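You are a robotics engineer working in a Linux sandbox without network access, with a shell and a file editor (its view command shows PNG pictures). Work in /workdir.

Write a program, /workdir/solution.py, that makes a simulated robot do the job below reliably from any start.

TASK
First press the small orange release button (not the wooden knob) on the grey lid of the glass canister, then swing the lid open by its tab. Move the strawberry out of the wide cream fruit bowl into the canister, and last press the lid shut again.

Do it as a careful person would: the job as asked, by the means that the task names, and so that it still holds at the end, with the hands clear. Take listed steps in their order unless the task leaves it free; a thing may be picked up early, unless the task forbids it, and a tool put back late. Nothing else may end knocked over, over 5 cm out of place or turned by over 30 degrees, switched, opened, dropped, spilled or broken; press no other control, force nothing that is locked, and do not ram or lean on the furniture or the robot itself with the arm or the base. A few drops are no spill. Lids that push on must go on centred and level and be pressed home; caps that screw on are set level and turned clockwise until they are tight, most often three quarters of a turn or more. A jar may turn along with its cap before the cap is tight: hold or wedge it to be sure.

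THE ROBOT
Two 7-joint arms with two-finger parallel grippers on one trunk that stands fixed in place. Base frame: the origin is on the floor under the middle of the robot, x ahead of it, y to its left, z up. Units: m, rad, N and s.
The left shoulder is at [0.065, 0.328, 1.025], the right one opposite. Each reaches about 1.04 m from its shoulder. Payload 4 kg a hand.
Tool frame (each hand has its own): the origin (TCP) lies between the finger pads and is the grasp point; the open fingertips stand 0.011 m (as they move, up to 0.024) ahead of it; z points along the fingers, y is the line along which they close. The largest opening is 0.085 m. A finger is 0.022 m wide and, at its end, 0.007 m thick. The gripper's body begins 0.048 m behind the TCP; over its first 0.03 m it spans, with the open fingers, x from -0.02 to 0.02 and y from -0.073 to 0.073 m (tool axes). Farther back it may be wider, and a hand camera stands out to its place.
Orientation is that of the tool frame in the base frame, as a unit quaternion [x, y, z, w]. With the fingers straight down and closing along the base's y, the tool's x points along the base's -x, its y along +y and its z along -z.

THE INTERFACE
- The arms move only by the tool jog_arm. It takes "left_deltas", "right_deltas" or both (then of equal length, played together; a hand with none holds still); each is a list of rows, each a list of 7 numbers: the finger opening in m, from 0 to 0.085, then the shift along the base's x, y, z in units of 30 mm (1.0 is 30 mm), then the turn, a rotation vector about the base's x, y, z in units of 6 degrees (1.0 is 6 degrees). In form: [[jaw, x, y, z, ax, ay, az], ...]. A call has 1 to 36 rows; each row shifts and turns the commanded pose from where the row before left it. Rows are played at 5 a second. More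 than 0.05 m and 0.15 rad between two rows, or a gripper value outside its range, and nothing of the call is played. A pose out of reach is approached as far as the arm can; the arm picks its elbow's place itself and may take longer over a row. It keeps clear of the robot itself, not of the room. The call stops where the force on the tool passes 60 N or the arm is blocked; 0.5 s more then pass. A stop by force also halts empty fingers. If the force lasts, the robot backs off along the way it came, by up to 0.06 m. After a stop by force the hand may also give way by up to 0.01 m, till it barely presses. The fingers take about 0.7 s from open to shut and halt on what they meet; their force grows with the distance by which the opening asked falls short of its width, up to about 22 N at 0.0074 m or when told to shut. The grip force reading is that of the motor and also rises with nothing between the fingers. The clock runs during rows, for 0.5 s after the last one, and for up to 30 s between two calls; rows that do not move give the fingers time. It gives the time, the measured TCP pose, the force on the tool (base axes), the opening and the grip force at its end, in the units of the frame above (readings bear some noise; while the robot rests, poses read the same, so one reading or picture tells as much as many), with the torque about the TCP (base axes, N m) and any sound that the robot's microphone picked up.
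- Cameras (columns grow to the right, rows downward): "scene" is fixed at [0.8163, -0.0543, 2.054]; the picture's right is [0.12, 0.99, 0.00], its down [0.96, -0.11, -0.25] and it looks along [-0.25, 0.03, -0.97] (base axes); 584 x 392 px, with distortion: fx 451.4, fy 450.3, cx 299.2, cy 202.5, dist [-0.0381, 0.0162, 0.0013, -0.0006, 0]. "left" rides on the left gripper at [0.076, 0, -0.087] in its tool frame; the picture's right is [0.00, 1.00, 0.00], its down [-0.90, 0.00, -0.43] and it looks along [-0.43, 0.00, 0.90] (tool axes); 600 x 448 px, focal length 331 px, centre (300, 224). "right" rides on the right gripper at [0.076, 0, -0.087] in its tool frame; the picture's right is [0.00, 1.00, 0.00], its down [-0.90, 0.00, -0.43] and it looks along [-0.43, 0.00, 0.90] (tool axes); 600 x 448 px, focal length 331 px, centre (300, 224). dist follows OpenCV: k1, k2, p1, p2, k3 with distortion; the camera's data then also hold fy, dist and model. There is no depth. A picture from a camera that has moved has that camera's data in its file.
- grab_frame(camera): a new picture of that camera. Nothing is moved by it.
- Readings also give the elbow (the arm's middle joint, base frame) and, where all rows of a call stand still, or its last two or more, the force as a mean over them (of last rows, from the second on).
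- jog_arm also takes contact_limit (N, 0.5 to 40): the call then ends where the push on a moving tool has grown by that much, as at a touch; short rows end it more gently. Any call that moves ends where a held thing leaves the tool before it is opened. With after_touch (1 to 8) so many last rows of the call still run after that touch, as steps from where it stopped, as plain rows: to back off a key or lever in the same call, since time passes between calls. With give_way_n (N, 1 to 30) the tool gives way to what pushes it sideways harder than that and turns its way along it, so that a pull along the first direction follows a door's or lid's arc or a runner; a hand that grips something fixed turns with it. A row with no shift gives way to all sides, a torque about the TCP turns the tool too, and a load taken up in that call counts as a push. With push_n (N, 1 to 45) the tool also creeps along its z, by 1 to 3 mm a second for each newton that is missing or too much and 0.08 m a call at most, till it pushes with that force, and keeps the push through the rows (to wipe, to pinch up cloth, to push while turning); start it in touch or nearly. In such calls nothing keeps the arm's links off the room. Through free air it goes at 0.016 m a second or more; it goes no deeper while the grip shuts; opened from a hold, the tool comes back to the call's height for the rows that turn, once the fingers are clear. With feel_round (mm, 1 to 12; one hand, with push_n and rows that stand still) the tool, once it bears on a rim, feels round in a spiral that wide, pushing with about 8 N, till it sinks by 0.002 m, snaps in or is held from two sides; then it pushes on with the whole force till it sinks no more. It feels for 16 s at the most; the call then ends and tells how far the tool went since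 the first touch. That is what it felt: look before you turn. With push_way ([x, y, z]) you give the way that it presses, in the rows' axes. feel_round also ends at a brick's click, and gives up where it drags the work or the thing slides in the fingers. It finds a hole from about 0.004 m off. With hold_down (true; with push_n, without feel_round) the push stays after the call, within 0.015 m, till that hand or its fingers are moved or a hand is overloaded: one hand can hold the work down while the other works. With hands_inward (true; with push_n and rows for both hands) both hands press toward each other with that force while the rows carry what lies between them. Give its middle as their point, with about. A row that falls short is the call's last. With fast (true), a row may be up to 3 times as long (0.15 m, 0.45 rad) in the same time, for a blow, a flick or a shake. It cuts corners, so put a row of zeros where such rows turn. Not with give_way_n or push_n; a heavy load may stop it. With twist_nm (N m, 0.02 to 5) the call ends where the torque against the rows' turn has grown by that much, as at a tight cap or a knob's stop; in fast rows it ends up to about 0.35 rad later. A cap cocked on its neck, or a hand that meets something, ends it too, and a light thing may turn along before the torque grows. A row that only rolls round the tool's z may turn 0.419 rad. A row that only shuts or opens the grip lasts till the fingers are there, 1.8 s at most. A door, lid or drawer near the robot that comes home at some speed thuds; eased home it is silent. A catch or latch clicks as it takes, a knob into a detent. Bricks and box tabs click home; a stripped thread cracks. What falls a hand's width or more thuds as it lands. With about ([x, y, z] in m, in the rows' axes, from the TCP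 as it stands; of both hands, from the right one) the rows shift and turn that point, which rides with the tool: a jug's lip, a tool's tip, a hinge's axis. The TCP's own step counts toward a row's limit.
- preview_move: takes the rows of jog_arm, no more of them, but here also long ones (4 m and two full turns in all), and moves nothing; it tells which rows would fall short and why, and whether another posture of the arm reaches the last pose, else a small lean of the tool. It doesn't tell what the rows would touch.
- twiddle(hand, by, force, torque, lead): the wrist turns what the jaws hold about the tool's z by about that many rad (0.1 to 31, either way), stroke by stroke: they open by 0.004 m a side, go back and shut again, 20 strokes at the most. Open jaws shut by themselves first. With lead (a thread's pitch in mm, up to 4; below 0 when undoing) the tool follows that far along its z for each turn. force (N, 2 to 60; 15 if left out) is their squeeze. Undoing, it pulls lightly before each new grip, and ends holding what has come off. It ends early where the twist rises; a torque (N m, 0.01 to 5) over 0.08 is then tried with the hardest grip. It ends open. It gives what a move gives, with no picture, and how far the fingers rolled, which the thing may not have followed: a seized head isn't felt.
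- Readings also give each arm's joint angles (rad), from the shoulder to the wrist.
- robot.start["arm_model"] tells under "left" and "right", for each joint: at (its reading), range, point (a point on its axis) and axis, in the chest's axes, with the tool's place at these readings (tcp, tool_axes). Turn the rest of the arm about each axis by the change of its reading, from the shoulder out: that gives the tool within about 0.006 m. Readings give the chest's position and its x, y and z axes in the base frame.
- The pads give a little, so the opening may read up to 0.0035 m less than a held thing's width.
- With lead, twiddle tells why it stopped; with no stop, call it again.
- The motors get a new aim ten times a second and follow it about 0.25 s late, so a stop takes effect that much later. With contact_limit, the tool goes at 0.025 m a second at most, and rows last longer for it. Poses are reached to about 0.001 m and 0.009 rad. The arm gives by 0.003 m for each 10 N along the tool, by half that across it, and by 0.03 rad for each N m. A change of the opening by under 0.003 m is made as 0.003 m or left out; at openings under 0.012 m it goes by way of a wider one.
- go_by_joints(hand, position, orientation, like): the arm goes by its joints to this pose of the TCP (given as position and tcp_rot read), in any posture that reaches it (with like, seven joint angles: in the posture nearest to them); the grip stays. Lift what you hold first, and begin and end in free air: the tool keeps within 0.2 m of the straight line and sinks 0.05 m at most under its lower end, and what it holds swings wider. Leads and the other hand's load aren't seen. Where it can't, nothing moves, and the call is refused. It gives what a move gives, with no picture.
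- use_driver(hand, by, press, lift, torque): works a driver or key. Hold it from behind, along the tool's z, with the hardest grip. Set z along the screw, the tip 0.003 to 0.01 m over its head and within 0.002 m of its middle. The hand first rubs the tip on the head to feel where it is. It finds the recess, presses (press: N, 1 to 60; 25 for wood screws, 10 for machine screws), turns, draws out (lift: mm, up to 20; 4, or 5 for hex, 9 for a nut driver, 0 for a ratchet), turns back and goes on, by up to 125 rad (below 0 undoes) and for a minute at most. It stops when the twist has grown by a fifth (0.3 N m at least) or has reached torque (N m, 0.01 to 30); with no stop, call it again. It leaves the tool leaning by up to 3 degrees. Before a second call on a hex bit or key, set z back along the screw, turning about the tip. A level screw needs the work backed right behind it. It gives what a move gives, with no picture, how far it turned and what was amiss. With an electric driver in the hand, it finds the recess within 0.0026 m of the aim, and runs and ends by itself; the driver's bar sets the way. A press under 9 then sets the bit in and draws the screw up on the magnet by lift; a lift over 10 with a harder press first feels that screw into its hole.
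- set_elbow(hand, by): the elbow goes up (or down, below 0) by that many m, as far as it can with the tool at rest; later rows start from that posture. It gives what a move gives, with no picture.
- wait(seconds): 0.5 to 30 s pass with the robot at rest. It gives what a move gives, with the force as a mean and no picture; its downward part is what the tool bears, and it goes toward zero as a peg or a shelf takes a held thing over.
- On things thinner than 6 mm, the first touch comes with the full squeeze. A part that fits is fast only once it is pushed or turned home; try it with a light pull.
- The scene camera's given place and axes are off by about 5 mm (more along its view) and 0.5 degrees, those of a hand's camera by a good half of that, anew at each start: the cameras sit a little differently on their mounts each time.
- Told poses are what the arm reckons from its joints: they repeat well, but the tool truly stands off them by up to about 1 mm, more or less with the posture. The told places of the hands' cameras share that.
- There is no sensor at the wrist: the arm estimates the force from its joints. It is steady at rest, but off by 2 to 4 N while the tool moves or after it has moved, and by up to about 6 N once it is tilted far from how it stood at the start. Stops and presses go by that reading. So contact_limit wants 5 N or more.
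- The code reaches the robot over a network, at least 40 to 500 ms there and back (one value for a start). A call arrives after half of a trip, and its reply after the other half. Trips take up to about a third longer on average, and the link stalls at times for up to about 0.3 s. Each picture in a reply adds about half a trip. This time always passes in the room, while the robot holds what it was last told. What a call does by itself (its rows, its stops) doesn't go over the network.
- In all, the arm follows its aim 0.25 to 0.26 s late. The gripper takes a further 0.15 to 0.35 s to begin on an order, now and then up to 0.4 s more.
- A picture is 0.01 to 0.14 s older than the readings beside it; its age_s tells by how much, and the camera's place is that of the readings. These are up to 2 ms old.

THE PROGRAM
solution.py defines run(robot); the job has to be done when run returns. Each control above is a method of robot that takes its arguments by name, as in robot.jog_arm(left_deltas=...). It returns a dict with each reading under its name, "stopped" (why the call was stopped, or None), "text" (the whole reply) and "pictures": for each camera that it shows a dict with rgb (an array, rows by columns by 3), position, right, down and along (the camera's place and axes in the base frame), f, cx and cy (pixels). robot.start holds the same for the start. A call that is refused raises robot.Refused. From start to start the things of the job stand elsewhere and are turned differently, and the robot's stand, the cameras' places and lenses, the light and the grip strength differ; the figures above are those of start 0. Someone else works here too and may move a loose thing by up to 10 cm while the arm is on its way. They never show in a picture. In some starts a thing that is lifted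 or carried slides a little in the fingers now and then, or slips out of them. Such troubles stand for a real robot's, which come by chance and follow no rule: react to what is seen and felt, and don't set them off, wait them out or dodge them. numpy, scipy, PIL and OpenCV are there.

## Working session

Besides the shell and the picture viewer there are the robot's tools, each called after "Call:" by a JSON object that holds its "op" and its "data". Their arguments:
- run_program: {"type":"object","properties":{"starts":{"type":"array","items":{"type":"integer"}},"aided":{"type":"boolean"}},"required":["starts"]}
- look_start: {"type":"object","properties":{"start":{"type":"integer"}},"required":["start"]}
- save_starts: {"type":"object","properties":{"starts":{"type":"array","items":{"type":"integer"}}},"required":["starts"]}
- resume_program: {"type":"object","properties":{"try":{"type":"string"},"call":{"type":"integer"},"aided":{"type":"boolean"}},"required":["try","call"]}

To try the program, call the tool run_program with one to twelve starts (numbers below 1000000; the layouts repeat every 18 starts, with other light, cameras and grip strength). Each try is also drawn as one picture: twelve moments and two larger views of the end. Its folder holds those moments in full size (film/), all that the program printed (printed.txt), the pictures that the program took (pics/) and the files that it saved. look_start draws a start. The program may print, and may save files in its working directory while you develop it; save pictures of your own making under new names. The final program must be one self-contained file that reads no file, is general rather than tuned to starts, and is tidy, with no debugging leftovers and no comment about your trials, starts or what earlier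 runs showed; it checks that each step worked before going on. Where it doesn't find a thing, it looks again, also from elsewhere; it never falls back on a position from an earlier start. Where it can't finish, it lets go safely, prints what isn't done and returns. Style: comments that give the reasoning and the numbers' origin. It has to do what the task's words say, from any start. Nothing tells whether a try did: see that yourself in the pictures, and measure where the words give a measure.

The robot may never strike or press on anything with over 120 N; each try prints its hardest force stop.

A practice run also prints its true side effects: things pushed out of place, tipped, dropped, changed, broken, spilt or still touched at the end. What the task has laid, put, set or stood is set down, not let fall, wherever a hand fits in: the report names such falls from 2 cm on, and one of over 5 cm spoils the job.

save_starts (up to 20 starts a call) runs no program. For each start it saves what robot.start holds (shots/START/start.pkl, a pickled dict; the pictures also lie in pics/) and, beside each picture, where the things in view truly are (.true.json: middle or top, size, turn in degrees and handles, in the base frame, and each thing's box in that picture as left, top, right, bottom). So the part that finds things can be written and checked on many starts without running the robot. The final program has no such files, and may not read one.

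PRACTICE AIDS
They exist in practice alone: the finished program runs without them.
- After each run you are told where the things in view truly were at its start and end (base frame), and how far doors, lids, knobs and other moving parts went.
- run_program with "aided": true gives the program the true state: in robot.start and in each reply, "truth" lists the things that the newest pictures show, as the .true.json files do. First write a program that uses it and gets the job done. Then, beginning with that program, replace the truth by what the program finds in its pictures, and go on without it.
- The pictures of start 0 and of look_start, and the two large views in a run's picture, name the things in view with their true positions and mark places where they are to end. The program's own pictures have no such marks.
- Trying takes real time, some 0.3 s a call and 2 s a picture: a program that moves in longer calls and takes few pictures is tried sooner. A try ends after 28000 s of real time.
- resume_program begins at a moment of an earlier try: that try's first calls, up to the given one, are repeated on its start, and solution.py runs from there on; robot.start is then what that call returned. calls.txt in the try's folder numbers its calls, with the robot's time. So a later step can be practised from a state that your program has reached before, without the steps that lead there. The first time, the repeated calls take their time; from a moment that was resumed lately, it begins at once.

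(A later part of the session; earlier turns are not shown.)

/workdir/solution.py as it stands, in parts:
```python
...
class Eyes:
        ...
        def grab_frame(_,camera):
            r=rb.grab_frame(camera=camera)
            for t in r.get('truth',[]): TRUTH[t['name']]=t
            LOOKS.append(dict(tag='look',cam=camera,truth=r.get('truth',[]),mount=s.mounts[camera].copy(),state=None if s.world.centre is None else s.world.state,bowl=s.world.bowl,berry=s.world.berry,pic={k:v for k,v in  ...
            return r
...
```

```bash
cd /workdir && cat src/d_eyes.py
```

```text
def within(value, low, high, soft):
    """1 inside a range, fading to 0 over soft outside it."""
    return np.clip(1 + np.minimum(value - low, high - value) / soft, 0, 1)


class View:
    """One picture: its camera, where it shows which colour, and where the robot is in the way."""

    def __init__(self, camera, picture, mount, balls):
        self.camera, self.mount, self.balls = camera, mount, balls
        self.position = np.array(picture["position"])
        self.axes = Rotation.from_matrix(np.array([picture[k] for k in ("right", "down", "along")]).T).as_matrix()
        self.focal = np.array([picture["f"], picture.get("fy", picture["f"])])
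        self.middle = np.array([picture["cx"], picture["cy"]]) - 0.5  # told from the corner of the first pixel
        self.bend = picture.get("dist", [0])[0]  # the other terms move no pixel by more than one
        # Cast and exposure vary, so colours are taken against the bright parts: the counter and the white arms.
        rgb = cv2.GaussianBlur(np.asarray(picture["rgb"], np.float32), (0, 0), 0.7)
        dimmest = rgb.min(-1)
        low, high = np.percentile(dimmest, [75, 95])
        self.rgb = rgb / np.maximum(np.median(rgb[(dimmest >= low) & (dimmest <= high)], 0), 1)
        red, warm = np.moveaxis(-np.diff(np.log(self.rgb + 0.04)), -1, 0)  # ln(R / G) and ln(G / B)
        light = self.rgb[..., 1]
        self.yellow = red + warm
        self.colours = {  # ranges read off pictures from all three cameras, with some room to spare
            "grey": within(light, 0.12, 0.55, 0.1) * within(self.yellow, -0.5, -0.06, 0.08),
            "wood": within(light, 0.45, 0.9, 0.15) * within(red, 0.15, 0.32, 0.08) * within(warm, 0.27, 0.55, 0.08),
            "orange": within(red, 0.4, 0.8, 0.1) * within(warm, 0.3, 0.9, 0.1),
            "red": within(red - warm, 0.6, 9, 0.3),
            "pale": within(light, 0.6, 9, 0.15),
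        }
        self.open = np.ones(light.shape, np.float32)

    def local(self, points):
        """Points in the camera's axes; mount is the small shift and turn by which the camera is off its told place."""
        return ((points - self.position) @ self.axes - self.mount[:3]) @ (np.eye(3) + np.cross(np.eye(3), self.mount[3:]))

    def pixels(self, points):
        local = self.local(points)
        xy = local[..., :2] / np.maximum(local[..., 2:], 1e-3)
        return xy * (1 + self.bend * np.minimum((xy ** 2).sum(-1, keepdims=True), 1)) * self.focal + self.middle

    @property
    def eye(self):
        return self.position + self.axes @ self.mount[:3]

    def rays(self, pixels):
        xy = (pixels - self.middle) / self.focal
        xy = xy / (1 + self.bend * (xy ** 2).sum(-1, keepdims=True))
        ray = np.concatenate([xy, np.ones_like(xy[..., :1])], -1)
        return unit(ray + np.cross(self.mount[3:], ray)) @ self.axes.T

    def at_height(self, pixels, height):
        """Where the rays through pixels meet a level plane."""
        rays = self.rays(pixels)
        return self.eye + rays * ((height - self.eye[2]) / rays[..., 2])[..., None]

    def hide(self, target):
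        """Blank out the robot's balls, but for those round the lens itself and those well behind the target."""
        centres, radii = self.balls[:, :3] - self.eye, self.balls[:, 3] + 0.002
        distance = np.linalg.norm(centres, axis=1)
        near = (distance > radii + 0.01) & (distance < np.linalg.norm(target - self.eye) + 0.08)
        height, width = self.open.shape
        rays = self.rays(np.stack(np.meshgrid(np.arange(1.5, width, 4), np.arange(1.5, height, 4)), -1))
        free = (rays @ centres[near].T < np.sqrt(distance[near] ** 2 - radii[near] ** 2)).all(-1)
        self.open = cv2.resize(free.astype(np.float32), (width, height))


def sample(image, pixels):
    """An image's values at pixels of shape (N, M, 2); zero outside it."""
    return cv2.remap(image.astype(np.float32), np.clip(pixels, -9, 9999).astype(np.float32), None, cv2.INTER_LINEAR)


def search(score, states, spread):
    """The state that scores best: the best ones are kept and varied, less and less."""
    random = np.random.default_rng(0)
    for k in range(8):
        best = states[np.argsort(-score(states))[:50]]
        states = np.repeat(best, 25, 0)
        states = np.vstack([best, states + random.normal(size=states.shape) * spread * 0.7 ** k])
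    return best[0]


def circle(radius, count, middle=(0, 0, 0)):
    around = 2 * np.pi * np.arange(count) / count
    return middle + radius * np.stack([np.cos(around), np.sin(around), 0 * around], -1)


# A state of the canister is x, y, z of the shut lid's middle, the tab's heading and the lid's angle.
def on_lid(states, local):
    origin, axes = lid_frame(states[..., :3], states[..., 3], states[..., 4])
    return origin[..., None, :] + local @ flip(axes)


def lid_score(view, states):
    """How well a view's colours agree with each state; 0 where it shows nothing of it."""
    grey, wood, orange = (view.colours[name] for name in ("grey", "wood", "orange"))
    solid = 2 * grey + wood + orange - 1  # the knob and the button may hide some of the disc
    origin, axes = lid_frame(states[:, :3], states[:, 3], states[:, 4])
    facing = (unit(view.position - origin) * axes[..., 2]).sum(-1)  # 1 from above, 0 edge on, -1 from below
    checks = [
        (np.vstack([circle(0.056, 16), circle(0.04, 8)]), solid, 1.0),
        (circle(0.007, 4, (0.074, 0, 0)), solid, 0.3),
        (circle(0.073, 16)[[2, 3, 4, 5, 6, 10, 11, 12, 13, 14]], 1 - 2 * grey, 0.7 * within(np.abs(facing), 0.4, 1, 0.3)),
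        (circle(0.014, 6, LID_PARTS["knob"][0]), 2 * wood - 1, 0.6 * (facing > -0.4)),
        (circle(0.004, 3, BUTTON_TOP), orange, 0.5 * (facing > 0)),
    ]
    return sum(weight * sample(image * view.open, view.pixels(on_lid(states, local))).mean(-1)
               for local, image, weight in checks)


def search_lid(views, seeds, spread):
    return search(lambda states: sum(lid_score(view, states) for view in views), seeds, spread)


PART_COLOURS = {"disc": "grey", "tab": "grey", "hinge": "grey", "display": "pale", "button": "orange", "knob": "wood"}


def on_canister(state, local, glass):
    """Points of the lid or, where glass is set, of the glass, which does not swing."""
    body, lid = on_lid(np.array([state * [1, 1, 1, 1, 0], state]), local)
    return np.where(np.asarray(glass)[..., None], body, lid)


def outlines(view, state):
    """For each part, points along its visible outline: their places on the part and their outward pixel normals."""
    origin, axes = lid_frame(state[:3], state[3], state[4])
    from_above = (view.position - origin) @ axes[:, 2] > 0
    parts = [("glass", GLASS)] + sorted(LID_PARTS.items(), key=lambda part: part[1][0][2], reverse=not from_above)
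    painted, found = np.zeros(view.open.shape, np.float32), []
    for name, (middle, half, is_round) in parts:
        ring = circle(1, 64) if is_round else np.sign(circle(1, 8)[1::2])
        corners = middle + half * np.vstack([ring + EZ, ring - EZ])
        points = on_canister(state, corners, name == "glass")
        if view.local(points)[:, 2].min() < 0.01:
            continue
        pixels = view.pixels(points)
        hull = cv2.convexHull(pixels.astype(np.float32), returnPoints=False)[:, 0]
        hull = np.append(hull, hull[0])
        sides = np.diff(pixels[hull], axis=0)
        way = np.append(0, np.cumsum(np.linalg.norm(sides, axis=1)))
        stops = np.arange(2, way[-1], max(4, way[-1] / 100))
        local = np.stack([np.interp(stops, way, values) for values in corners[hull].T], -1)
        normals = unit(sides[np.searchsorted(way, stops) - 1])[:, ::-1] * [1, -1]
        # Parts of one colour are painted alike, since no edge shows between them.
        paint = -1 if name == "glass" else 1 + [*view.colours, None].index(PART_COLOURS.get(name))
        cv2.fillConvexPoly(painted, np.rint(pixels[hull]).astype(np.int32), paint)
        if len(stops) and (name == "glass" or name in PART_COLOURS):
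            found.append((name, paint, local, normals))
    for name, paint, local, normals in found:
        probes = view.pixels(on_canister(state, local, name == "glass"))[:, None] + [[-2], [2.5]] * normals[:, None]
        inside, outside = sample(painted, np.rint(probes)).T
        shown = (inside == paint) & (outside == 0 if name == "glass" else outside != paint)
        shown &= sample(view.open, probes).min(-1) > 0.9
        if shown.any():
            yield name, local[shown], normals[shown]


def find_edges(view, state, reach):
    """For each outline point the edge across it, up to reach pixels off, that has the part's colour inside."""
    steps = np.arange(-reach - 2.5, reach + 2.6, 0.5)
    found = [(np.zeros(0, bool), np.zeros((0, 3)), np.zeros((0, 2)), np.zeros((0, 2)), np.zeros(0))]
    for name, local, normals in outlines(view, state):
        glass = np.full(len(local), name == "glass")
        pixels = view.pixels(on_canister(state, local, glass))
        lines = pixels[:, None] + steps[:, None] * normals[:, None]
        rgb = sample(view.rgb, lines)
        change = rgb[:, 6:-2] - rgb[:, 2:-6]
        if name == "glass":
            strength = np.maximum(change.mean(-1), 0)  # it is a little darker than what is behind it
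            fitting = np.minimum(strength, 0.07)
        else:
            strength = np.linalg.norm(change, axis=-1)
            colour = sample(view.colours[PART_COLOURS[name]], lines)
            fitting = colour[:, :-8] * (1 - 0.7 * colour[:, 8:]) * np.minimum(strength, 0.25)
        usable = sample(view.open, lines)
        peaks = (strength[:, 1:-1] >= strength[:, :-2]) & (strength[:, 1:-1] > strength[:, 2:])
        fitting = (fitting * usable[:, :-8] * usable[:, 8:])[:, 1:-1] * peaks
        rows, best = np.arange(len(local)), np.argmax(fitting * (1 - 0.5 * np.abs(steps[5:-5]) / reach), -1)
        before, peak, after = (strength[rows, best + k] for k in range(3))
        offset = steps[5 + best] + 0.25 * np.clip((after - before) / np.maximum(2 * peak - before - after, 1e-6), -1, 1)
        found.append((glass, local, normals, pixels + offset[:, None] * normals, within(fitting[rows, best], 0.1, 9, 0.07)))
    return SimpleNamespace(**dict(zip(("glass", "local", "normals", "pixels", "weight"), map(np.concatenate, zip(*found)))))


FIXED = 1e-5  # the doubt about a value that is known


def fit_canister(views, state, doubt, mount_doubt):
    """The state whose outlines lie on the views' edges, and how many outline points hit an edge in each view.

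    The state may differ from the given one by about doubt, and each camera's mount by the share mount_doubt of
    its told error. Besides, each picture may be off by 0.7 mm, as the arms' reckoning is.
    """
    scale = np.concatenate([doubt] + [mount_doubt * MOUNT_DOUBT[name] for name in CAMERAS] + [[7e-4] * 3 * len(views)])

    def unpack(x):
        own, shared, single = np.split(x * scale, [5, 5 + 6 * len(CAMERAS)])
        shared = dict(zip(CAMERAS, shared.reshape(-1, 6)))
        moved = [copy.copy(view) for view in views]
        for view, shift in zip(moved, single.reshape(-1, 3)):
            view.mount = view.mount + shared[view.camera] + np.append(shift, [0, 0, 0])
        return state + own, shared, moved

    def misses(x, edges):
        now, _, moved = unpack(x)
        return [((view.pixels(on_canister(now, found.local, found.glass)) - found.pixels) * found.normals).sum(-1)
                for view, found in zip(moved, edges)]

    def errors(x, edges, soft):
        miss, weight = np.concatenate(misses(x, edges)), np.concatenate([found.weight for found in edges])
        # Far misses are other edges and count ever less. Neighbours err alike, so a pixel counts as half a sigma.
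        return np.concatenate([0.5 * weight * np.sign(miss) * soft * np.sqrt(np.log1p((miss / soft) ** 2)), x])

    x = np.zeros(len(scale))
    for reach in (14, 7, 3, 2):
        now, _, moved = unpack(x)
        edges = [find_edges(view, now, reach) for view in moved]
        x = optimize.least_squares(errors, x, args=(edges, reach / 3), max_nfev=8).x
    hits = [((np.abs(miss) < 1) & (found.weight > 0.5)).sum() for miss, found in zip(misses(x, edges), edges)]
    points = [(1 - 0.5 * found.glass).sum() for found in edges]  # only about half of the clear glass's outline shows
    now, mounts, _ = unpack(x)
    return SimpleNamespace(state=now, mounts=mounts, hits=np.array(hits), points=np.array(points))


def best_fit(views, guesses, doubt, mount_doubt):
    """A true fit has half to nearly all of its points on edges, a chance one hardly a quarter."""
    fits = [fit_canister(views, guess, doubt, mount_doubt) for guess in guesses]
    fit = max(fits, key=lambda fit: (fit.hits - 0.25 * fit.points).sum())
    if fit.hits.sum() < max(40, 0.4 * fit.points.sum()):
        log('LOST', fit.hits, fit.points)
        raise Trouble("the canister is not to be seen")
    return fit


def rim_score(view, centres, counter):
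    """The share of the bowl's rim that shows at each place: a band that is yellower than both its sides."""
    rings = [view.pixels(np.pad(centres, ((0, 0), (0, 1)))[:, None] + circle(radius, 48, (counter + RIM_HEIGHT) * UP))
             for radius in (0.146, 0.154, 0.157, 0.160, 0.167)]
    inner, *band, outer = (sample(view.yellow, ring) for ring in rings)
    ridge = np.mean(band, 0) - np.maximum(inner, outer)
    return (np.clip(ridge / 0.04, -0.3, 1) * sample(view.open, rings[0]) * sample(view.open, rings[-1])).mean(-1)


def red_patches(view):
    """Middle, width and height in pixels of each red patch, and whether all of it is in sight."""
    mask = (view.colours["red"] > 0.5).astype(np.uint8)
    for contour in cv2.findContours(mask, cv2.RETR_EXTERNAL, cv2.CHAIN_APPROX_NONE)[0]:
        low, high = contour[:, 0].min(0), contour[:, 0].max(0)
        middle = (low + high) / 2
        yield middle, high - low + 1, sample(view.open, (contour + 2 * np.sign(contour - middle))).min() > 0.5


CAMERAS = ("scene", "left", "right")
# How far the cameras may be off their told places (m, most along the view) and axes (rad), by the robot's data.
MOUNT_DOUBT = {"scene": np.array([5, 5, 10, 9, 9, 9]) / 1000, "left": np.array([3, 3, 5, 5, 5, 5]) / 1000}
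MOUNT_DOUBT["right"] = MOUNT_DOUBT["left"]


class Eyes:
    """Takes pictures and keeps the world up to date with them."""

    def __init__(self, robot, arms, world):
        self.robot, self.arms, self.world = robot, arms, world
        self.mounts = {camera: np.zeros(6) for camera in CAMERAS}
        self.random = np.random.default_rng(0)

    def shoot(self, cameras=CAMERAS):
        balls = np.vstack([place(hand_shape(arm.opening), arm.position, arm.axes) for arm in self.arms]
                          + [arm.chain.link_balls(arm.q) for arm in self.arms])
        return [View(camera, self.robot.grab_frame(camera=camera)["pictures"][camera], self.mounts[camera], balls)
                for camera in cameras]

    def discover_canister(self, views):
        """Without any guess: wood-coloured pixels are tried as the knob, anywhere that the arms can work at."""
        knobs = []
        for view in views:
            view.hide(view.eye + 2 * view.axes[:, 2])
            # The knob stands on the grey lid, whereas wooden furniture has little grey round it.
            near_grey = cv2.dilate(view.colours["grey"], np.ones((15, 15)))
            pixels = np.argwhere(view.colours["wood"] * near_grey * view.open > 0.5)[:, ::-1]
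            if len(pixels):
                points = view.at_height(self.random.choice(pixels, 8000), self.random.uniform(0.7, 1.3, 8000))
                knobs += list(points[(points[:, 0] > 0.25) & (points[:, 0] < 1.1) & (np.abs(points[:, 1]) < 0.8)])
        if not knobs:
            raise Trouble("the canister is not to be seen")
        yaws = self.random.uniform(-np.pi, np.pi, len(knobs))
        seeds = np.column_stack([knobs - apply(turn(EZ, yaws), LID_PARTS["knob"][0]), yaws, 0 * yaws])
        guess = search_lid(views, seeds, [0.015, 0.015, 0.03, 0.5, 0])
        self.world.state = best_fit(views, [guess], [0.02, 0.02, 0.05, 0.2, FIXED], 1.0).state

    def calibrate(self, views):
        """Views of the shut canister from many sides agree only if the cameras' true mounts are used."""
        guess = search_lid(views, *self.seeds(views, [0.06, 0.06, 0.03, 0.4, 0]))
        fit = best_fit(views, [guess], [0.02, 0.02, 0.05, 0.2, FIXED], 1.0)
        log('calibrate', fit.hits.tolist(), fit.points.tolist(), {k: (1000 * v).round(1) for k, v in fit.mounts.items()})
        if (fit.hits < 0.5 * fit.points - 15).any():
            raise Trouble("the views of the canister disagree")
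        self.world.state = fit.state
        for camera, mount in fit.mounts.items():
            self.mounts[camera] += mount

    def seeds(self, views, spread):
        """States round the canister's last one, as far off as somebody may have moved it."""
        for view in views:
            view.hide(self.world.centre)
        changes = self.random.normal(size=(6000, 5)) * self.random.random((6000, 1)) ** 0.5
        return self.world.state + changes * spread, np.array(spread) / 4

    def find_canister(self, views):
        seeds, spread = self.seeds(views, [0.06, 0.06, 0, 0.4, 0.15])
        seeds[::3, 4] = self.random.uniform(0, LID_STOP, len(seeds[::3]))  # the lid may have fallen or swung on
        guesses = [self.world.state, search_lid(views, seeds, spread)]
        fit = best_fit(views, guesses, [0.01, 0.01, FIXED, 0.05, 0.05], 0.1)
        log('fit', fit.hits.tolist(), fit.points.tolist())
        self.world.state = fit.state

    def find_bowl(self, views):
        """Round the berry at first, later round its last place, which it keeps while too little of it shows."""
        world = self.world
        last = world.berry[:2] if world.bowl is None else world.bowl
        for view in views:
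            view.hide(np.append(last, world.counter))

        def score(centres):
            return sum(rim_score(view, centres, world.counter) for view in views)

        found = search(score, last + np.transpose(grid(*[np.arange(-0.15, 0.151, 0.005)] * 2)), 0.003)
        new, old = score(np.array([found, last]))
        log('bowl score', round(new, 2), round(old, 2))
        if new > 0.25:
            world.bowl = found
        elif world.bowl is None:
            raise Trouble("the bowl is not to be seen")

    def find_berry(self, views):
        """The red patch that has the berry's size where it would lie; a near and whole one is trusted most."""
        world, found = self.world, []
        for view in views:
            view.hide(world.centre if world.berry is None else world.berry)
            for middle, size, whole in red_patches(view):
                point = view.at_height(middle, world.counter + BERRY_WAIST)
                point = view.at_height(middle, world.floor(point) + BERRY_WAIST)
                depth = view.local(point)[2]
                size = size * depth / view.focal
                if 0.015 < size.min() and size.max() < 0.05 and np.linalg.norm(point - world.centre) < 0.8:
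                    found.append((depth + (not whole), point, size[0] + 0.0015))  # its blurred edge is not red
        log('berries', [(round(d, 2), p.round(4), round(1000 * w, 1)) for d, p, w in found])
        if not found:
            raise Trouble("the strawberry is not to be seen")
        _, world.berry, world.berry_width = min(found, key=lambda patch: patch[0])

    def berry_in_hand(self, arm):
        """Whether the hand's camera shows the berry between the fingertips, as large as it would be there."""
        view, = self.shoot([arm.side])
        spot = arm.position + arm.axes @ BERRY_IN_HAND
        scale = view.local(spot)[2] / view.focal[0]
        log('in hand', [((middle - view.pixels(spot)) * scale * 1000, size * scale * 1000) for middle, size, _ in red_patches(view) if size.max() > 10], arm.opening, arm.squeeze)
        return any(size.max() * scale > 0.023 and np.linalg.norm(middle - view.pixels(spot)) * scale < 0.02
                   for middle, size, _ in red_patches(view))

    def look_at_canister(self):
        views = self.shoot()
        self.find_canister(views)
        self.find_bowl(views)
        self.report('canister')

    def look_at_berry(self):
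        views = self.shoot()
        self.find_bowl(views)
        self.find_berry(views)
        self.report('berry')
```

```bash
cd /workdir && cat src/b_chain.py; cat dev/debug.py; cat dev/build.sh; ls runs | tail -30
```

```text
class Chain:
    """Kinematics of one arm, from the model that the robot tells at its start."""

    def __init__(self, start, side):
        model = start["arm_model"][side]
        chest, origin = np.array(start["chest axes"]).T, np.array(start["chest position"])
        self.at = np.array(model["at"])
        self.low, self.high = np.array(model["range"]).T
        self.points = np.array(model["point"]) @ chest.T + origin
        self.axes = unit(np.array(model["axis"]) @ chest.T)
        self.tcp = chest @ np.array(model["tcp"]) + origin
        self.tool = Rotation.from_matrix(chest @ np.array(model["tool_axes"]).T).as_matrix()
        # With all joints at zero the arm stands upright and its axes are +-z and +-y in turn.
        tcp, self.upright, points, axes = self.forward(np.zeros(7))
        self.signs = np.sign(axes[:, 1] + axes[:, 2])
        self.shoulder = points[1]
        self.upper, self.fore, self.hand = np.diff([points[1, 2], points[3, 2], points[5, 2], tcp[2]])
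        self.outward = np.sign(self.shoulder[1])
        self.column = np.array([[*(self.shoulder - drop * UP), 0.06] for drop in (0, 0.07, 0.14, 0.21)])

    def forward(self, q):
        """TCP, tool axes, joint points and joint axes for joint angles of shape (..., 7)."""
        rot, shift = np.eye(3) + np.zeros(q.shape[:-1] + (3, 3)), np.zeros(q.shape[:-1] + (3,))
        points, axes = [], []
        for j in range(7):
            points.append(rot @ self.points[j] + shift)
            axes.append(rot @ self.axes[j])
            rot = rot @ turn(self.axes[j], q[..., j] - self.at[j])
            shift = points[-1] - rot @ self.points[j]
        return rot @ self.tcp + shift, rot @ self.tool, np.stack(points, -2), np.stack(axes, -2)

    def inverse(self, position, axes, swivel, wrist):
        """Joint angles and the distance by which they miss the pose.

        swivel turns the elbow outward from its highest place; wrist (+-1) is the way the wrist bends.
        The closed form ignores the joints' sideways offsets (6 mm each), so the aim is corrected twice.
        """
        aim = position
        for _ in range(3):
            reach = aim - self.hand * axes[..., 2] - self.shoulder
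            along = unit(reach)
            length = np.clip(np.linalg.norm(reach, axis=-1, keepdims=True), 0.15, self.upper + self.fore - 1e-4)
            ahead = (self.upper ** 2 - self.fore ** 2 + length ** 2) / (2 * length)
            left = unit(np.cross(UP, along))
            s = np.asarray(swivel)[..., None]
            aside = np.cos(s) * np.cross(along, left) + np.sin(s) * self.outward * left
            elbow = ahead * along + np.sqrt(self.upper ** 2 - ahead ** 2) * aside
            angles, rot = [], np.eye(3)
            for link, way in ((elbow, 1), (length * along - elbow, 1), (axes[..., 2], wrist)):
                x, y, z = np.moveaxis(unit(apply(flip(rot), link)), -1, 0)
                angles += [np.arctan2(way * y, way * x), way * np.arccos(np.clip(z, -1, 1))]
                rot = rot @ turn(EZ, angles[-2]) @ turn(EY, angles[-1])
            rest = flip(rot) @ axes @ self.upright.T
            q = np.stack(angles + [np.arctan2(rest[..., 1, 0], rest[..., 0, 0])], -1) * self.signs
            miss = position - self.forward(q)[0]
            aim = aim + miss
        return q, np.linalg.norm(miss, axis=-1)

    def follow(self, q, position, axes):
        """Postures along poses (..., K), the joints moving as little as they can, as they do in a jog."""
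        postures, miss = [], 0.0
        for k in range(position.shape[-2]):
            for _ in range(3):
                tcp, tool, points, pivots = self.forward(q)
                twist = 0.5 * np.cross(flip(tool), flip(axes[..., k, :, :])).sum(-2)
                error = np.concatenate([position[..., k, :] - tcp, self.hand * twist], -1)
                rates = np.concatenate([np.cross(pivots, tcp[..., None, :] - points), self.hand * pivots], -1)
                step = rates @ np.linalg.solve(flip(rates) @ rates + 1e-4 * np.eye(6), error[..., None])
                q = q + step[..., 0]
            postures.append(q)
            miss = np.maximum(miss, np.linalg.norm(error, axis=-1))
        return np.stack(postures, -2), miss

    def margin(self, q):
        return np.minimum(q - self.low, self.high - q).min(-1)

    def link_balls(self, q):
        """Balls (x, y, z, radius) that fill the arm from the shoulder's column to the wrist."""
        points = self.forward(q)[2]
        t = np.linspace(0, 1, 6)[:, None]
        centres = [points[..., [a], :] * (1 - t) + points[..., [b], :] * t for a, b in ((1, 3), (3, 5))]
        centres = np.concatenate(centres, -2)[..., 1:, :]
        return np.concatenate([centres, np.full(centres.shape[:-1] + (1,), 0.06)], -1)


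def tip_reach(opening):
    """How far the fingertips stand ahead of the TCP: they swing on 57.5 mm links (11 mm open, 24 mm shut)."""
    return np.sqrt(0.0575 ** 2 - (opening / 2 - 0.0055) ** 2) - 0.033


FINGER_BALLS = 52


def hand_shape(opening):
    """Balls (x, y, z, radius) that fill the hand, in tool axes; the first FINGER_BALLS are the fingers' ends.

    The sizes are the gripper's data, filled in from pictures of one hand taken by the other.
    """
    half, tip = opening / 2, tip_reach(opening)
    joint = np.array([half + 0.0077, tip - 0.0445])
    swing = np.arctan2(joint[1] + 0.0775, joint[0] - 0.0132) - 0.99
    knuckle = (0.0306 + 0.0317 * np.cos(swing), -0.0835 + 0.0317 * np.sin(swing))
    links = [  # from (y, z), to (y, z), at these x, radius, number
        ((half + 0.0035, tip - 0.0035), (half + 0.0035, tip - 0.034), (-0.0075, 0, 0.0075), 0.004, 6),
        ((half + 0.008, tip - 0.014), (half + 0.010, tip - 0.036), (-0.005, 0.005), 0.006, 4),
        (joint, (0.0132, -0.0775), (-0.013, 0.013), 0.007, 5),
        (joint + (0.018, -0.0065), knuckle, (-0.007, 0.007), 0.007, 8),
        (knuckle, (0.0306, -0.0835), (0,), 0.012, 3),
        ((0.016, -0.088), (0.016, -0.088), (-0.008, 0.008), 0.026, 1),  # palm
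        ((0.009, -0.089), (0.006, -0.11), (-0.052,), 0.011, 2),  # cable box
        ((0.012, -0.102), (0.012, -0.102), (0.05, 0.082), 0.028, 1),  # camera
        ((0.025, -0.165), (0.025, -0.2), (0.056,), 0.03, 2),  # housing on the wrist
    ]
    balls = [(x, s * y, z, r) for a, b, xs, r, n in links for y, z in np.linspace(a, b, n) for x in xs for s in (-1, 1)]
    return np.array(balls + [(0, 0, z, 0.046) for z in np.linspace(-0.11, -0.29, 6)])


def hand_hull(opening):
    """A few large balls round the hand, enough to keep the two arms apart."""
    pairs = [(0, opening / 2, 0, 0.025), (0, 0.032, -0.06, 0.042)]
    single = [(0.075, 0, -0.105, 0.042), (-0.01, 0, -0.11, 0.055), (0.028, 0, -0.18, 0.065), (0, 0, -0.25, 0.05)]
    return np.array([(x, s * y, z, r) for x, y, z, r in pairs for s in (-1, 1)] + single)


def place(balls, position, axes):
    """Balls given in tool axes, for tool poses of any shape."""
    centres = position[..., None, :] + balls[:, :3] @ flip(axes)
    return np.concatenate([centres, np.broadcast_to(balls[:, 3:], centres.shape[:-1] + (1,))], -1)


def ball_gap(these, those):
    """Least gap from each set of balls (..., M, 4) to one other set."""
    a, b = these[..., :3], those[:, :3]
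    squares = (a ** 2).sum(-1)[..., None] + (b ** 2).sum(-1) - 2 * a @ b.T
    return (np.sqrt(np.abs(squares)) - those[:, 3] - these[..., 3:]).min((-1, -2))
import pickle
np.set_printoptions(precision=3,suppress=True,linewidth=220)
def log(*a):
    with open('log.txt','a') as f: print(*a,file=f)
NCALL=[0]
def log_reply(side,method,reply):
    NCALL[0]+=1
    x=[l for l in reply['text'].split('\n') if l and not l.startswith(('left_','right_','chest','clock')) and 'joints allow' not in l]
    if x or reply['stopped']: log('   R',side,method,reply.get('clock'),reply['stopped'],x)
_shoot=Eyes.shoot; LOOKS=[]; TRUTH={}
def shoot(s,cameras=CAMERAS):
    rb=s.robot
    class P:
        def grab_frame(_,camera):
            r=rb.grab_frame(camera=camera)
            for t in r.get('truth',[]): TRUTH[t['name']]=t
            LOOKS.append(dict(tag='look',cam=camera,truth=r.get('truth',[]),mount=s.mounts[camera].copy(),state=None if s.world.centre is None else s.world.state,bowl=s.world.bowl,berry=s.world.berry,pic={k:v for k,v in r['pictures'][camera].items() if k!='rgb'},arms={a.side:dict(q=a.q,position=a.position,axes=a.axes,opening=a.opening,jaw=a.jaw) for a in s.arms}))
            return r
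    s.robot=P()
    try: return _shoot(s,cameras)
    finally:
        s.robot=rb; pickle.dump(LOOKS,open('looks.pkl','wb'))
        if len(LOOKS)<=3: pickle.dump({k:v for k,v in rb.start.items() if k!='pictures'},open('start.pkl','wb'))
Eyes.shoot=shoot
def report(s,tag):
    w=s.world; out=['  S',tag,len(LOOKS),w.centre.round(4),np.degrees([w.yaw,w.angle]).round(1),'bowl',w.bowl,'berry',w.berry]
    if TRUTH.get('canister lid'):
        lid=TRUTH['canister lid']; u=np.cross(UP,lid['axis']); yaw=np.arctan2(u[1],u[0]); c=np.array(lid['centre'])-lid_frame(np.zeros(3),yaw,rad(lid['now']))[0]
        out+=['ERR',(1000*(w.centre-c)).round(1),round(np.degrees((w.yaw-yaw+np.pi)%(2*np.pi)-np.pi),1),round(np.degrees(w.angle)-lid['now'],1)]
        if tag!='canister' and w.berry is not None: out+=['berry',(1000*(w.berry-TRUTH['hulled strawberry']['centre'])).round(1)]
    log(*out)
Eyes.report=report
#!/bin/bash
# dev: with logging; final: logging lines stripped
cd /workdir
python3 - "$1" <<'P'
import sys,re
R=lambda f:open(f).read().strip('\n')+'\n'
parts=['src/a_base.py','src/b_chain.py','src/c_world.py','src/d_eyes.py']+(['dev/debug.py'] if sys.argv[1]=='dev' else [])+['src/e_arm.py','src/f_plan.py','src/g_job.py']
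s='\n\n'.join(map(R,parts))
if sys.argv[1]!='dev': s=re.sub(r'^ *(log|log_reply|self\.report|self\.eyes\.report)\(.*\n','',s,flags=re.M)
open('solution.py','w').write(s)
P
python3 -m py_compile solution.py && wc -l solution.py
018_start6
019_start213
019_start215
020_start216
020_start217
020_start218
020_start219
020_start220
020_start221
020_start222
020_start223
020_start224
020_start225
020_start226
020_start227
021_start219
022_start216
023_start216
024_start303
024_start304
024_start305
024_start306
024_start307
024_start308
024_start309
024_start310
024_start311
024_start312
024_start313
024_start314
```

```bash
cd /workdir && sed -n 108,120p runs/024_start307/calls.txt | cut -c1-250; grep -n "grip\|in hand\|berry" runs/024_start307/log.txt | cut -c1-260 | head -30; echo; for s in 303 304 305 306 307 308 309 310 311 312 313 314; do echo $s; grep "^grip" runs/024_start$s/log.txt; done; echo; for s in runs/020* runs/019*; do echo $s; grep "^grip" $s/log.txt; done
```

```text
108 172.4 s grab_frame
109 174.7 s jog_arm
110 174.8 s grab_frame
111 175.0 s grab_frame
112 175.1 s grab_frame
113 177.6 s jog_arm
114 179.2 s jog_arm
115 180.4 s jog_arm
116 181.6 s jog_arm
117 183.4 s jog_arm
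118 183.5 s grab_frame
119 185.6 s go_by_joints
120 187.4 s go_by_joints
1:  S discover 3 [ 0.52  -0.012  1.052] [-48.7  -0. ] bowl None berry None ERR [-1.9  3.3 -3.4] -0.0 -0.0
5:  S survey 10 [ 0.521 -0.015  1.053] [-48.9  -0. ] bowl [0.899 0.15 ] berry [0.836 0.149 0.929] ERR [-0.9 -0.1 -1.9] -0.3 -0.0 berry [ 2.2 -1.  -6.9]
9:  S canister 13 [ 0.522 -0.015  1.053] [-49.2  -0. ] bowl [0.9  0.15] berry [0.836 0.149 0.929] ERR [-0.3  0.1 -1.9] -0.6 -0.0
12:  S canister 16 [ 0.521 -0.015  1.053] [-49.6  -0.1] bowl [0.9  0.15] berry [0.836 0.149 0.929] ERR [-0.6  0.3 -1.9] -0.9 -0.1
18:  S canister 19 [ 0.52  -0.015  1.053] [-49.1  -0.3] bowl [0.902 0.15 ] berry [0.836 0.149 0.929] ERR [-1.6 -0.1 -1.9] -0.4 -0.3
21:  S canister 22 [ 0.52  -0.015  1.053] [-48.8  -0.2] bowl [0.901 0.15 ] berry [0.836 0.149 0.929] ERR [-1.5 -0.2 -1.9] -0.2 -0.2
31:  S canister 25 [ 0.52  -0.015  1.053] [-49.2   2.3] bowl [0.901 0.15 ] berry [0.836 0.149 0.929] ERR [-1.7 -0.2 -1.9] -0.2 -0.3
34:  S canister 28 [ 0.52  -0.015  1.053] [-49.1   2.3] bowl [0.9   0.149] berry [0.836 0.149 0.929] ERR [-1.6 -0.1 -1.9] -0.1 -0.3
37:  S canister 31 [ 0.523 -0.017  1.053] [-49.1  96.2] bowl [0.899 0.15 ] berry [0.836 0.149 0.929] ERR [ 0.6 -1.2 -2.5] -0.1 -0.1
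41:  S berry 34 [ 0.523 -0.017  1.053] [-49.1  96.2] bowl [0.899 0.15 ] berry [0.835 0.148 0.929] ERR [ 0.6 -1.2 -2.5] -0.1 -0.1 berry [ 0.7 -2.4 -6.9]
44:  S berry 37 [ 0.523 -0.017  1.053] [-49.1  96.2] bowl [0.9  0.15] berry [0.834 0.149 0.929] ERR [ 0.6 -1.2 -2.5] -0.1 -0.1 berry [ 0.  -0.6 -6.9]
47:  S berry 40 [ 0.523 -0.017  1.053] [-49.1  96.2] bowl [0.9  0.15] berry [0.834 0.149 0.929] ERR [ 0.6 -1.2 -2.5] -0.1 -0.1 berry [ 0.3 -0.6 -6.9]
48:grip 0.027000000000000003 0.0252 22.7 [-1.2  0.5  1.5]
50:in hand [(array([  1.468, -20.159]), array([15.014, 17.448]))] 0.0272 0.0
51:TROUBLE the strawberry did not come up with the fingers
54:  S canister 44 [ 0.522 -0.017  1.053] [-49.2  96. ] bowl [0.9   0.149] berry [0.834 0.149 0.929] ERR [ 0.3 -1.2 -2.5] -0.2 -0.3
57:  S berry 47 [ 0.522 -0.017  1.053] [-49.2  96. ] bowl [0.9  0.15] berry [0.832 0.149 0.929] ERR [ 0.3 -1.2 -2.5] -0.2 -0.3 berry [-0.  -1.2 -6.9]
60:  S berry 50 [ 0.522 -0.017  1.053] [-49.2  96. ] bowl [0.898 0.15 ] berry [0.832 0.149 0.929] ERR [ 0.3 -1.2 -2.5] -0.2 -0.3 berry [-0.2 -1.1 -6.9]
63:  S berry 53 [ 0.522 -0.017  1.053] [-49.2  96. ] bowl [0.901 0.15 ] berry [0.832 0.149 0.929] ERR [ 0.3 -1.2 -2.5] -0.2 -0.3 berry [ 0.3 -0.8 -6.9]
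64:grip 0.027000000000000003 0.0272 0.0 [-0.8  0.8  0.7]
65:grip 0.026200000000000005 0.0264 0.1 [-0.9  0.9  0.7]
66:grip 0.025400000000000006 0.026 1.2 [-0.9  0.9  0.7]
67:in hand [(array([ 1.661, -0.65 ]), array([26.944, 26.127]))] 0.026 0.9
70:  S canister 57 [ 0.523 -0.017  1.053] [-49.3  96.1] bowl [0.898 0.15 ] berry [0.832 0.149 0.929] ERR [ 0.9 -1.  -2.5] -0.3 -0.2
73:  S canister 60 [ 0.522 -0.015  1.053] [-49.3  94.9] bowl [0.901 0.15 ] berry [0.832 0.149 0.929] ERR [-0.3  0.2 -2.5] -0.3 -1.4
76:  S canister 63 [ 0.521 -0.015  1.053] [-49.3  95. ] bowl [0.901 0.15 ] berry [0.832 0.149 0.929] ERR [-0.7  0.7 -2.5] -0.3 -1.3
77:in hand [(array([1.82 , 0.478]), array([27.36 , 28.993]))] 0.026 0.8
79:in hand [(array([-11.854, -51.364]), array([15.885, 14.663]))] 0.0316 0.2
82:  S berry 68 [ 0.521 -0.015  1.053] [-49.3  95. ] bowl [0.9  0.15] berry [0.532 0.012 0.929] ERR [-0.3  1.1 -2.6] 0.1 -1.4 berry [-2.5 -2.2  0.1]
83:DONE put the strawberry into the canister

303
grip 0.027000000000000003 0.0281 1.5 [-3.8 -0.9  3.5]
304
grip 0.027000000000000003 0.0276 1.5 [ 0.9  0.9 -1.3]
305
grip 0.027000000000000003 0.0275 1.9 [ 0.7 -0.2  2.4]
306
grip 0.027387861513389358 0.0281 1.5 [3.3 0.3 1.6]
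307
grip 0.027000000000000003 0.0252 22.7 [-1.2  0.5  1.5]
grip 0.027000000000000003 0.0272 0.0 [-0.8  0.8  0.7]
grip 0.026200000000000005 0.0264 0.1 [-0.9  0.9  0.7]
grip 0.025400000000000006 0.026 1.2 [-0.9  0.9  0.7]
308
grip 0.027000000000000003 0.0276 2.1 [ 0.5 -2.8  1.5]
309
grip 0.027000000000000003 0.0277 1.8 [ 0.9  2.9 -0.5]
310
grip 0.027041945548122295 0.0279 2.0 [-0.7  1.3 -2.3]
311
grip 0.027586981791484985 0.0285 0.6 [-0.5 -0.5  1.1]
grip 0.026786981791484987 0.0273 0.0 [-0.6 -0.3  1. ]
grip 0.025986981791484988 0.0264 0.0 [-0.6 -0.4  1.1]
grip 0.02518698179148499 0.0251 0.1 [-0.6 -0.3  1.1]
grip 0.027000000000000003 0.0273 0.1 [ 0.3 -0.8  1.1]
grip 0.026200000000000005 0.026 0.0 [ 0.3 -0.8  1.1]
grip 0.025400000000000006 0.0251 0.0 [ 0.3 -0.8  1.1]
grip 0.027000000000000003 0.0273 0.0 [-0.9 -0.3  1.8]
grip 0.026200000000000005 0.0264 0.0 [-0.8 -0.2  1.9]
grip 0.025400000000000006 0.0251 0.2 [-0.9 -0.3  1.8]
grip 0.027000000000000003 0.0273 0.0 [-1.5  0.9  1.6]
grip 0.026200000000000005 0.0264 0.0 [-1.4  0.9  1.7]
grip 0.025400000000000006 0.0251 0.0 [-1.5  0.9  1.7]
grip 0.027000000000000003 0.0273 0.1 [ 0.  -0.4  0.4]
grip 0.026200000000000005 0.026 0.1 [ 0.  -0.3  0.4]
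grip 0.025400000000000006 0.0251 1.1 [ 0.1 -0.2  0.4]
312
grip 0.027000000000000003 0.0259 18.3 [-1.3 -0.9  1.2]
grip 0.027000000000000003 0.0273 0.1 [ 0.3 -0.8 -0.8]
grip 0.026200000000000005 0.0269 1.4 [ 0.4 -0.7 -0.8]
313
grip 0.027000000000000003 0.0276 2.4 [-2.6  1.1 -0.2]
314
grip 0.02722639855244447 0.028 2.3 [-0.8 -0.4  3.9]

runs/020_start216
grip 0.027000000000000003 0.0275 1.6 [ 2.9  1.5 -0.6]
runs/020_start217
grip 0.027000000000000003 0.0279 1.2 [1.4 0.9 0. ]
runs/020_start218
grip 0.027000000000000003 0.0277 1.7 [-0.6 -0.7  3.4]
runs/020_start219
grip 0.027000000000000003 0.0276 2.4 [-1.  -1.5  2.4]
runs/020_start220
grip 0.027000000000000003 0.0276 2.1 [-0.3 -0.2  1.3]
runs/020_start221
grip 0.027000000000000003 0.0277 1.8 [-0.8  1.8 -0.2]
runs/020_start222
grip 0.027000000000000003 0.0276 1.0 [ 0.8  0.8 -0.5]
runs/020_start223
grip 0.027000000000000003 0.0281 1.2 [-1.3  0.6 -0.4]
runs/020_start224
grip 0.027000000000000003 0.0276 1.6 [-0.4  0.7  1.4]
runs/020_start225
grip 0.027000000000000003 0.0275 1.7 [-1.4  0.6 -1.9]
runs/020_start226
grip 0.027000000000000003 0.0276 1.1 [0.9 1.1 0.5]
runs/020_start227
grip 0.027000000000000003 0.0277 1.5 [-1.3  1.6 -0.5]
runs/019_start213
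grip 0.027000000000000003 0.0275 0.7 [ 0.1  0.8 -0.6]
runs/019_start215
grip 0.027000000000000003 0.0276 1.5 [-0.5 -0.8 -1.1]
```

```bash
cd /workdir && cat > dev/probe_grip.py <<'P'
import numpy as np, sys
SIDE='left'; RAISE=0.0; SEQ=[0.027]
def run(robot):
    def show(tag,r):
        print(tag,'z',round(r[SIDE+'_position'][2],4),'w',r[SIDE+'_gripper_width'],'sq',r[SIDE+'_finger_force'],'F',r[SIDE+'_wrist_force'],r.get('stopped'))
    s=robot.start; show('start',s); jaw=0.052
    print(np.round(s[SIDE+'_tcp_rot'],3))
    def jog(rows,**k): return robot.jog_arm(**{SIDE+'_deltas':rows},**k)
    if RAISE: show('raised',jog([[jaw,0,0,RAISE/0.03,0,0,0],[jaw,0,0,0,0,0,0]]))
    for o in SEQ:
        show('grip %g'%o,jog([[o,0,0,0,0,0,0]]*2)); jaw=o
    show('lift',jog([[jaw,0,0,0.3,0,0,0]]*4))
P
cp dev/probe_grip.py solution.py
```

```text
(no output)
```

Call:
{"op": "resume_program", "data": {"try": "024_start307", "call": 113}}

```text
start 307: the program ran to its end; ended at 181 s after 2 calls; force stops 0; side effects: berry broken; picture: runs/025_start307/film.png
truly, at the start (base frame, m): canister vent button middle [0.562, -0.011, 1.067], slid to -0.0 (shut 0.0, open 0.003); canister lid middle [0.522, -0.015, 1.055], turned to -0.0 degrees (shut 0.0, open 100.0); hulled strawberry middle [0.834, 0.15, 0.936], turned -90.0 degrees; vacuum canister middle [0.521, -0.014, 0.979], turned 41.0 degrees; canister pump middle [0.511, -0.003, 1.115], slid to -0.0 (shut 0.0, open 0.028)
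truly, at the end (base frame, m): canister lid middle [0.472, 0.042, 1.12], turned to 96.3 degrees (shut 0.0, open 100.0); hulled strawberry middle [0.834, 0.149, 0.936], turned -90.0 degrees; vacuum canister middle [0.521, -0.014, 0.979], turned 41.0 degrees; stoneware fruit bowl middle [0.894, 0.15, 0.948], turned -90.0 degrees; canister pump middle [0.434, 0.086, 1.097], slid to -0.0 (shut 0.0, open 0.028)
truly, parts that move: canister vent button slides from 0 (shut) to 3 (open) mm: -0 at the start, -0 to 3 on the way, -0 at the end; canister lid turns from 0 (shut) to 100 (open) degrees: -0 at the start, -0 to 96.3 on the way, 96.3 at the end; canister pump slides from 0 (shut) to 28 (open) mm: -0 at the start, -0 to -0 on the way, -0 at the end; island top drawer slides from 0 (shut) to 440 (open) mm: 0 at the start, 0 to 0 on the way, 0 at the end; island middle drawer slides from 0 (shut) to 440 (open) mm: 0 at the start, 0 to 0 on the way, 0 at the end
start z 0.9478 w 0.0524 sq 0.1 F [-1.0, 0.9, 3.4] None
[ 0.956 -0.204  0.206  0.045]
grip 0.027 z 0.9485 w 0.03 sq 0.0 F [-0.5, -0.4, 2.6] stopped in row 2 (left hand): the held thing left the tool; the commanded pose is now the measured one
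lift z 0.9844 w 0.0272 sq 0.1 F [-0.1, -0.1, 0.5] None
```

```bash
cd /workdir && sed 's/RAISE=0.0; SEQ=\[0.027\]/RAISE=0.003; SEQ=[0.031,0.027]/' dev/probe_grip.py > solution.py
```

```text
(no output)
```

Call:
{"op": "resume_program", "data": {"try": "024_start307", "call": 113}}

```text
start 307: the program ran to its end; ended at 184 s after 4 calls; force stops 0; side effects: berry broken; picture: runs/026_start307/film.png
truly, at the start (base frame, m): canister vent button middle [0.562, -0.011, 1.067], slid to -0.0 (shut 0.0, open 0.003); canister lid middle [0.522, -0.015, 1.055], turned to -0.0 degrees (shut 0.0, open 100.0); hulled strawberry middle [0.834, 0.15, 0.936], turned -90.0 degrees; vacuum canister middle [0.521, -0.014, 0.979], turned 41.0 degrees; canister pump middle [0.511, -0.003, 1.115], slid to -0.0 (shut 0.0, open 0.028)
truly, at the end (base frame, m): canister lid middle [0.472, 0.042, 1.12], turned to 96.3 degrees (shut 0.0, open 100.0); hulled strawberry middle [0.834, 0.149, 0.936], turned -90.0 degrees; vacuum canister middle [0.521, -0.014, 0.979], turned 41.0 degrees; stoneware fruit bowl middle [0.894, 0.15, 0.948], turned -90.0 degrees; canister pump middle [0.434, 0.086, 1.097], slid to -0.0 (shut 0.0, open 0.028)
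truly, parts that move: canister vent button slides from 0 (shut) to 3 (open) mm: -0 at the start, -0 to -0 on the way, -0 at the end; canister lid turns from 0 (shut) to 100 (open) degrees: -0 at the start, -0 to 96.3 on the way, 96.3 at the end; canister pump slides from 0 (shut) to 28 (open) mm: -0 at the start, -0 to -0 on the way, -0 at the end
start z 0.9478 w 0.0524 sq 0.1 F [-1.0, 0.9, 3.4] None
[ 0.956 -0.204  0.206  0.045]
raised z 0.9512 w 0.0524 sq 0.1 F [-0.8, -0.8, -0.7] None
grip 0.031 z 0.9512 w 0.0312 sq 0.1 F [-0.8, -0.9, -0.7] None
grip 0.027 z 0.9514 w 0.03 sq 0.1 F [-0.8, -0.7, -0.8] stopped in row 2 (left hand): the held thing left the tool; the commanded pose is now the measured one
lift z 0.9871 w 0.0268 sq 0.1 F [0.8, 1.0, -0.1] None
```

```bash
cd /workdir && sed 's/RAISE=0.0; SEQ=\[0.027\]/RAISE=0.002; SEQ=[x for o in np.arange(0.031,0.0259,-0.0004) for x in (o+0.004,o)]/' dev/probe_grip.py | sed "s/show('grip %g'%o,jog(\[\[o,0,0,0,0,0,0\]\]\*2)); jaw=o/r=jog([[o,0,0,0,0,0,0]]*2); (o<jaw or r['stopped']) and show('grip %.4f'%o,r); jaw=o/" > solution.py; cat solution.py
```

```text
import numpy as np, sys
SIDE='left'; RAISE=0.002; SEQ=[x for o in np.arange(0.031,0.0259,-0.0004) for x in (o+0.004,o)]
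def run(robot):
    def show(tag,r):
        print(tag,'z',round(r[SIDE+'_position'][2],4),'w',r[SIDE+'_gripper_width'],'sq',r[SIDE+'_finger_force'],'F',r[SIDE+'_wrist_force'],r.get('stopped'))
    s=robot.start; show('start',s); jaw=0.052
    print(np.round(s[SIDE+'_tcp_rot'],3))
    def jog(rows,**k): return robot.jog_arm(**{SIDE+'_deltas':rows},**k)
    if RAISE: show('raised',jog([[jaw,0,0,RAISE/0.03,0,0,0],[jaw,0,0,0,0,0,0]]))
    for o in SEQ:
        r=jog([[o,0,0,0,0,0,0]]*2); (o<jaw or r['stopped']) and show('grip %.4f'%o,r); jaw=o
    show('lift',jog([[jaw,0,0,0.3,0,0,0]]*4))
```

Call:
{"op": "resume_program", "data": {"try": "024_start307", "call": 113}}

```text
start 307: the program ran to its end; ended at 213 s after 28 calls; force stops 0; side effects: berry is still touched; picture: runs/027_start307/film.png
truly, at the start (base frame, m): canister vent button middle [0.562, -0.011, 1.067], slid to -0.0 (shut 0.0, open 0.003); canister lid middle [0.522, -0.015, 1.055], turned to -0.0 degrees (shut 0.0, open 100.0); hulled strawberry middle [0.834, 0.15, 0.936], turned -90.0 degrees; vacuum canister middle [0.521, -0.014, 0.979], turned 41.0 degrees; canister pump middle [0.511, -0.003, 1.115], slid to -0.0 (shut 0.0, open 0.028)
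truly, at the end (base frame, m): canister lid middle [0.472, 0.042, 1.12], turned to 96.3 degrees (shut 0.0, open 100.0); hulled strawberry middle [0.833, 0.15, 0.972], turned -90.0 degrees; vacuum canister middle [0.521, -0.014, 0.979], turned 41.0 degrees; stoneware fruit bowl middle [0.894, 0.15, 0.948], turned -90.0 degrees; canister pump middle [0.434, 0.086, 1.097], slid to -0.0 (shut 0.0, open 0.028)
truly, parts that move: canister vent button slides from 0 (shut) to 3 (open) mm: -0 at the start, -0 to -0 on the way, -0 at the end; canister lid turns from 0 (shut) to 100 (open) degrees: -0 at the start, -0 to 96.3 on the way, 96.3 at the end; canister pump slides from 0 (shut) to 28 (open) mm: -0 at the start, -0 to -0 on the way, -0 at the end
start z 0.9478 w 0.0524 sq 0.1 F [-1.0, 0.9, 3.4] None
[ 0.956 -0.204  0.206  0.045]
raised z 0.9503 w 0.0524 sq 0.1 F [-1.0, 0.0, 0.1] None
grip 0.0350 z 0.9503 w 0.0352 sq 0.1 F [-1.0, -0.1, -0.1] None
grip 0.0310 z 0.9503 w 0.0312 sq 0.1 F [-1.0, 0.0, -0.2] None
grip 0.0306 z 0.9503 w 0.0304 sq 0.0 F [-1.1, 0.0, 0.0] None
grip 0.0302 z 0.9504 w 0.0304 sq 0.1 F [-0.9, -0.1, -0.1] None
grip 0.0298 z 0.9504 w 0.0304 sq 0.1 F [-1.1, 0.1, -0.1] None
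grip 0.0294 z 0.9504 w 0.0292 sq 0.1 F [-1.1, 0.0, -0.1] None
grip 0.0290 z 0.9503 w 0.0292 sq 0.1 F [-1.0, 0.1, -0.1] None
grip 0.0286 z 0.9504 w 0.0284 sq 0.9 F [-1.0, 0.1, 0.0] None
grip 0.0282 z 0.9504 w 0.0284 sq 0.1 F [-1.3, 0.0, -0.2] None
grip 0.0278 z 0.9504 w 0.028 sq 0.7 F [-1.0, 0.0, 0.0] None
grip 0.0274 z 0.9505 w 0.0276 sq 2.2 F [-1.3, 0.0, 0.1] None
grip 0.0270 z 0.9505 w 0.0276 sq 2.2 F [-1.0, 0.1, -0.2] None
grip 0.0266 z 0.9506 w 0.0276 sq 2.6 F [-1.1, -0.1, 0.0] None
grip 0.0262 z 0.9507 w 0.0272 sq 4.2 F [-1.0, 0.1, -0.1] None
lift z 0.986 w 0.0272 sq 4.7 F [-0.6, 0.4, 0.7] None
```

```bash
cd /workdir && cat > dev/probe_grip.py <<'P'
import numpy as np, sys
SIDE='left'; RAISE=0.002; SEQ=[0.031,0.027]
def run(robot):
    def show(tag,r):
        print(tag,'t',r['clock'],'z',round(r[SIDE+'_position'][2],4),'w',r[SIDE+'_gripper_width'],'sq',r[SIDE+'_finger_force'],'F',r[SIDE+'_wrist_force'],(r.get('stopped') or '')[:60])
    s=robot.start; jaw=0.052
    def jog(rows,**k): return robot.jog_arm(**{SIDE+'_deltas':rows},**k)
    if RAISE: jog([[jaw,0,0,RAISE/0.03,0,0,0],[jaw,0,0,0,0,0,0]])
    for o in SEQ:
        r=jog([[o,0,0,0,0,0,0]]); (o<jaw or r['stopped']) and show('grip %.4f'%o,r); jaw=o
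    for k in range(3): show('wait',robot.wait(seconds=0.5))
    r=robot.grab_frame(camera=SIDE); print([t for t in r.get('truth',[]) if 'berry' in t['name']])
P
cp dev/probe_grip.py solution.py
```

```text
(no output)
```

Call:
{"op": "resume_program", "data": {"try": "024_start307", "call": 113, "aided": true}}

```text
start 307: the program ran to its end; ended at 185 s after 7 calls; force stops 0; side effects: berry broken; picture: runs/028_start307/film.png
truly, at the start (base frame, m): canister vent button middle [0.562, -0.011, 1.067], slid to -0.0 (shut 0.0, open 0.003); canister lid middle [0.522, -0.015, 1.055], turned to -0.0 degrees (shut 0.0, open 100.0); hulled strawberry middle [0.834, 0.15, 0.936], turned -90.0 degrees; vacuum canister middle [0.521, -0.014, 0.979], turned 41.0 degrees; canister pump middle [0.511, -0.003, 1.115], slid to -0.0 (shut 0.0, open 0.028)
truly, at the end (base frame, m): canister lid middle [0.472, 0.042, 1.12], turned to 96.3 degrees (shut 0.0, open 100.0); hulled strawberry middle [0.834, 0.149, 0.936], turned -90.0 degrees; vacuum canister middle [0.521, -0.014, 0.979], turned 41.0 degrees; stoneware fruit bowl middle [0.894, 0.15, 0.948], turned -90.0 degrees; canister pump middle [0.434, 0.086, 1.097], slid to -0.0 (shut 0.0, open 0.028)
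truly, parts that move: canister vent button slides from 0 (shut) to 3 (open) mm: -0 at the start, -0 to -0 on the way, -0 at the end; canister lid turns from 0 (shut) to 100 (open) degrees: -0 at the start, -0 to 96.3 on the way, 96.3 at the end; canister pump slides from 0 (shut) to 28 (open) mm: -0 at the start, -0 to -0 on the way, -0 at the end
grip 0.0310 t 180.0 z 0.9503 w 0.0312 sq 0.1 F [-1.0, -0.1, -0.1] 
grip 0.0270 t 182.0 z 0.9505 w 0.0276 sq 0.1 F [-1.0, 0.1, -0.2] stopped in row 1 (left hand): the held thing left the tool; 
wait t 183.1 z 0.9506 w 0.0276 sq 0.1 F [-1.0, -0.2, -0.1] 
wait t 184.2 z 0.9506 w 0.0276 sq 0.0 F [-1.0, -0.1, -0.1] 
wait t 185.3 z 0.9506 w 0.0276 sq 0.0 F [-1.2, 0.1, -0.1] 
[{'name': 'hulled strawberry', 'centre': [0.834, 0.149, 0.936], 'size': [0.029, 0.029, 0.033], 'yaw': -90.0, 'tilt': 0, 'foot_top_z': [0.92, 0.953]}]
```

```bash
cd /workdir && sed 's/RAISE=0.002; SEQ=.*/RAISE=0.002; SEQ=[0.034]+[x for o in np.arange(0.030,0.0239,-0.0005) for x in (o,o+0.004)]/' dev/probe_grip.py | sed 's/for k in range(3)/for k in range(0)/' > solution.py
```

```text
(no output)
```

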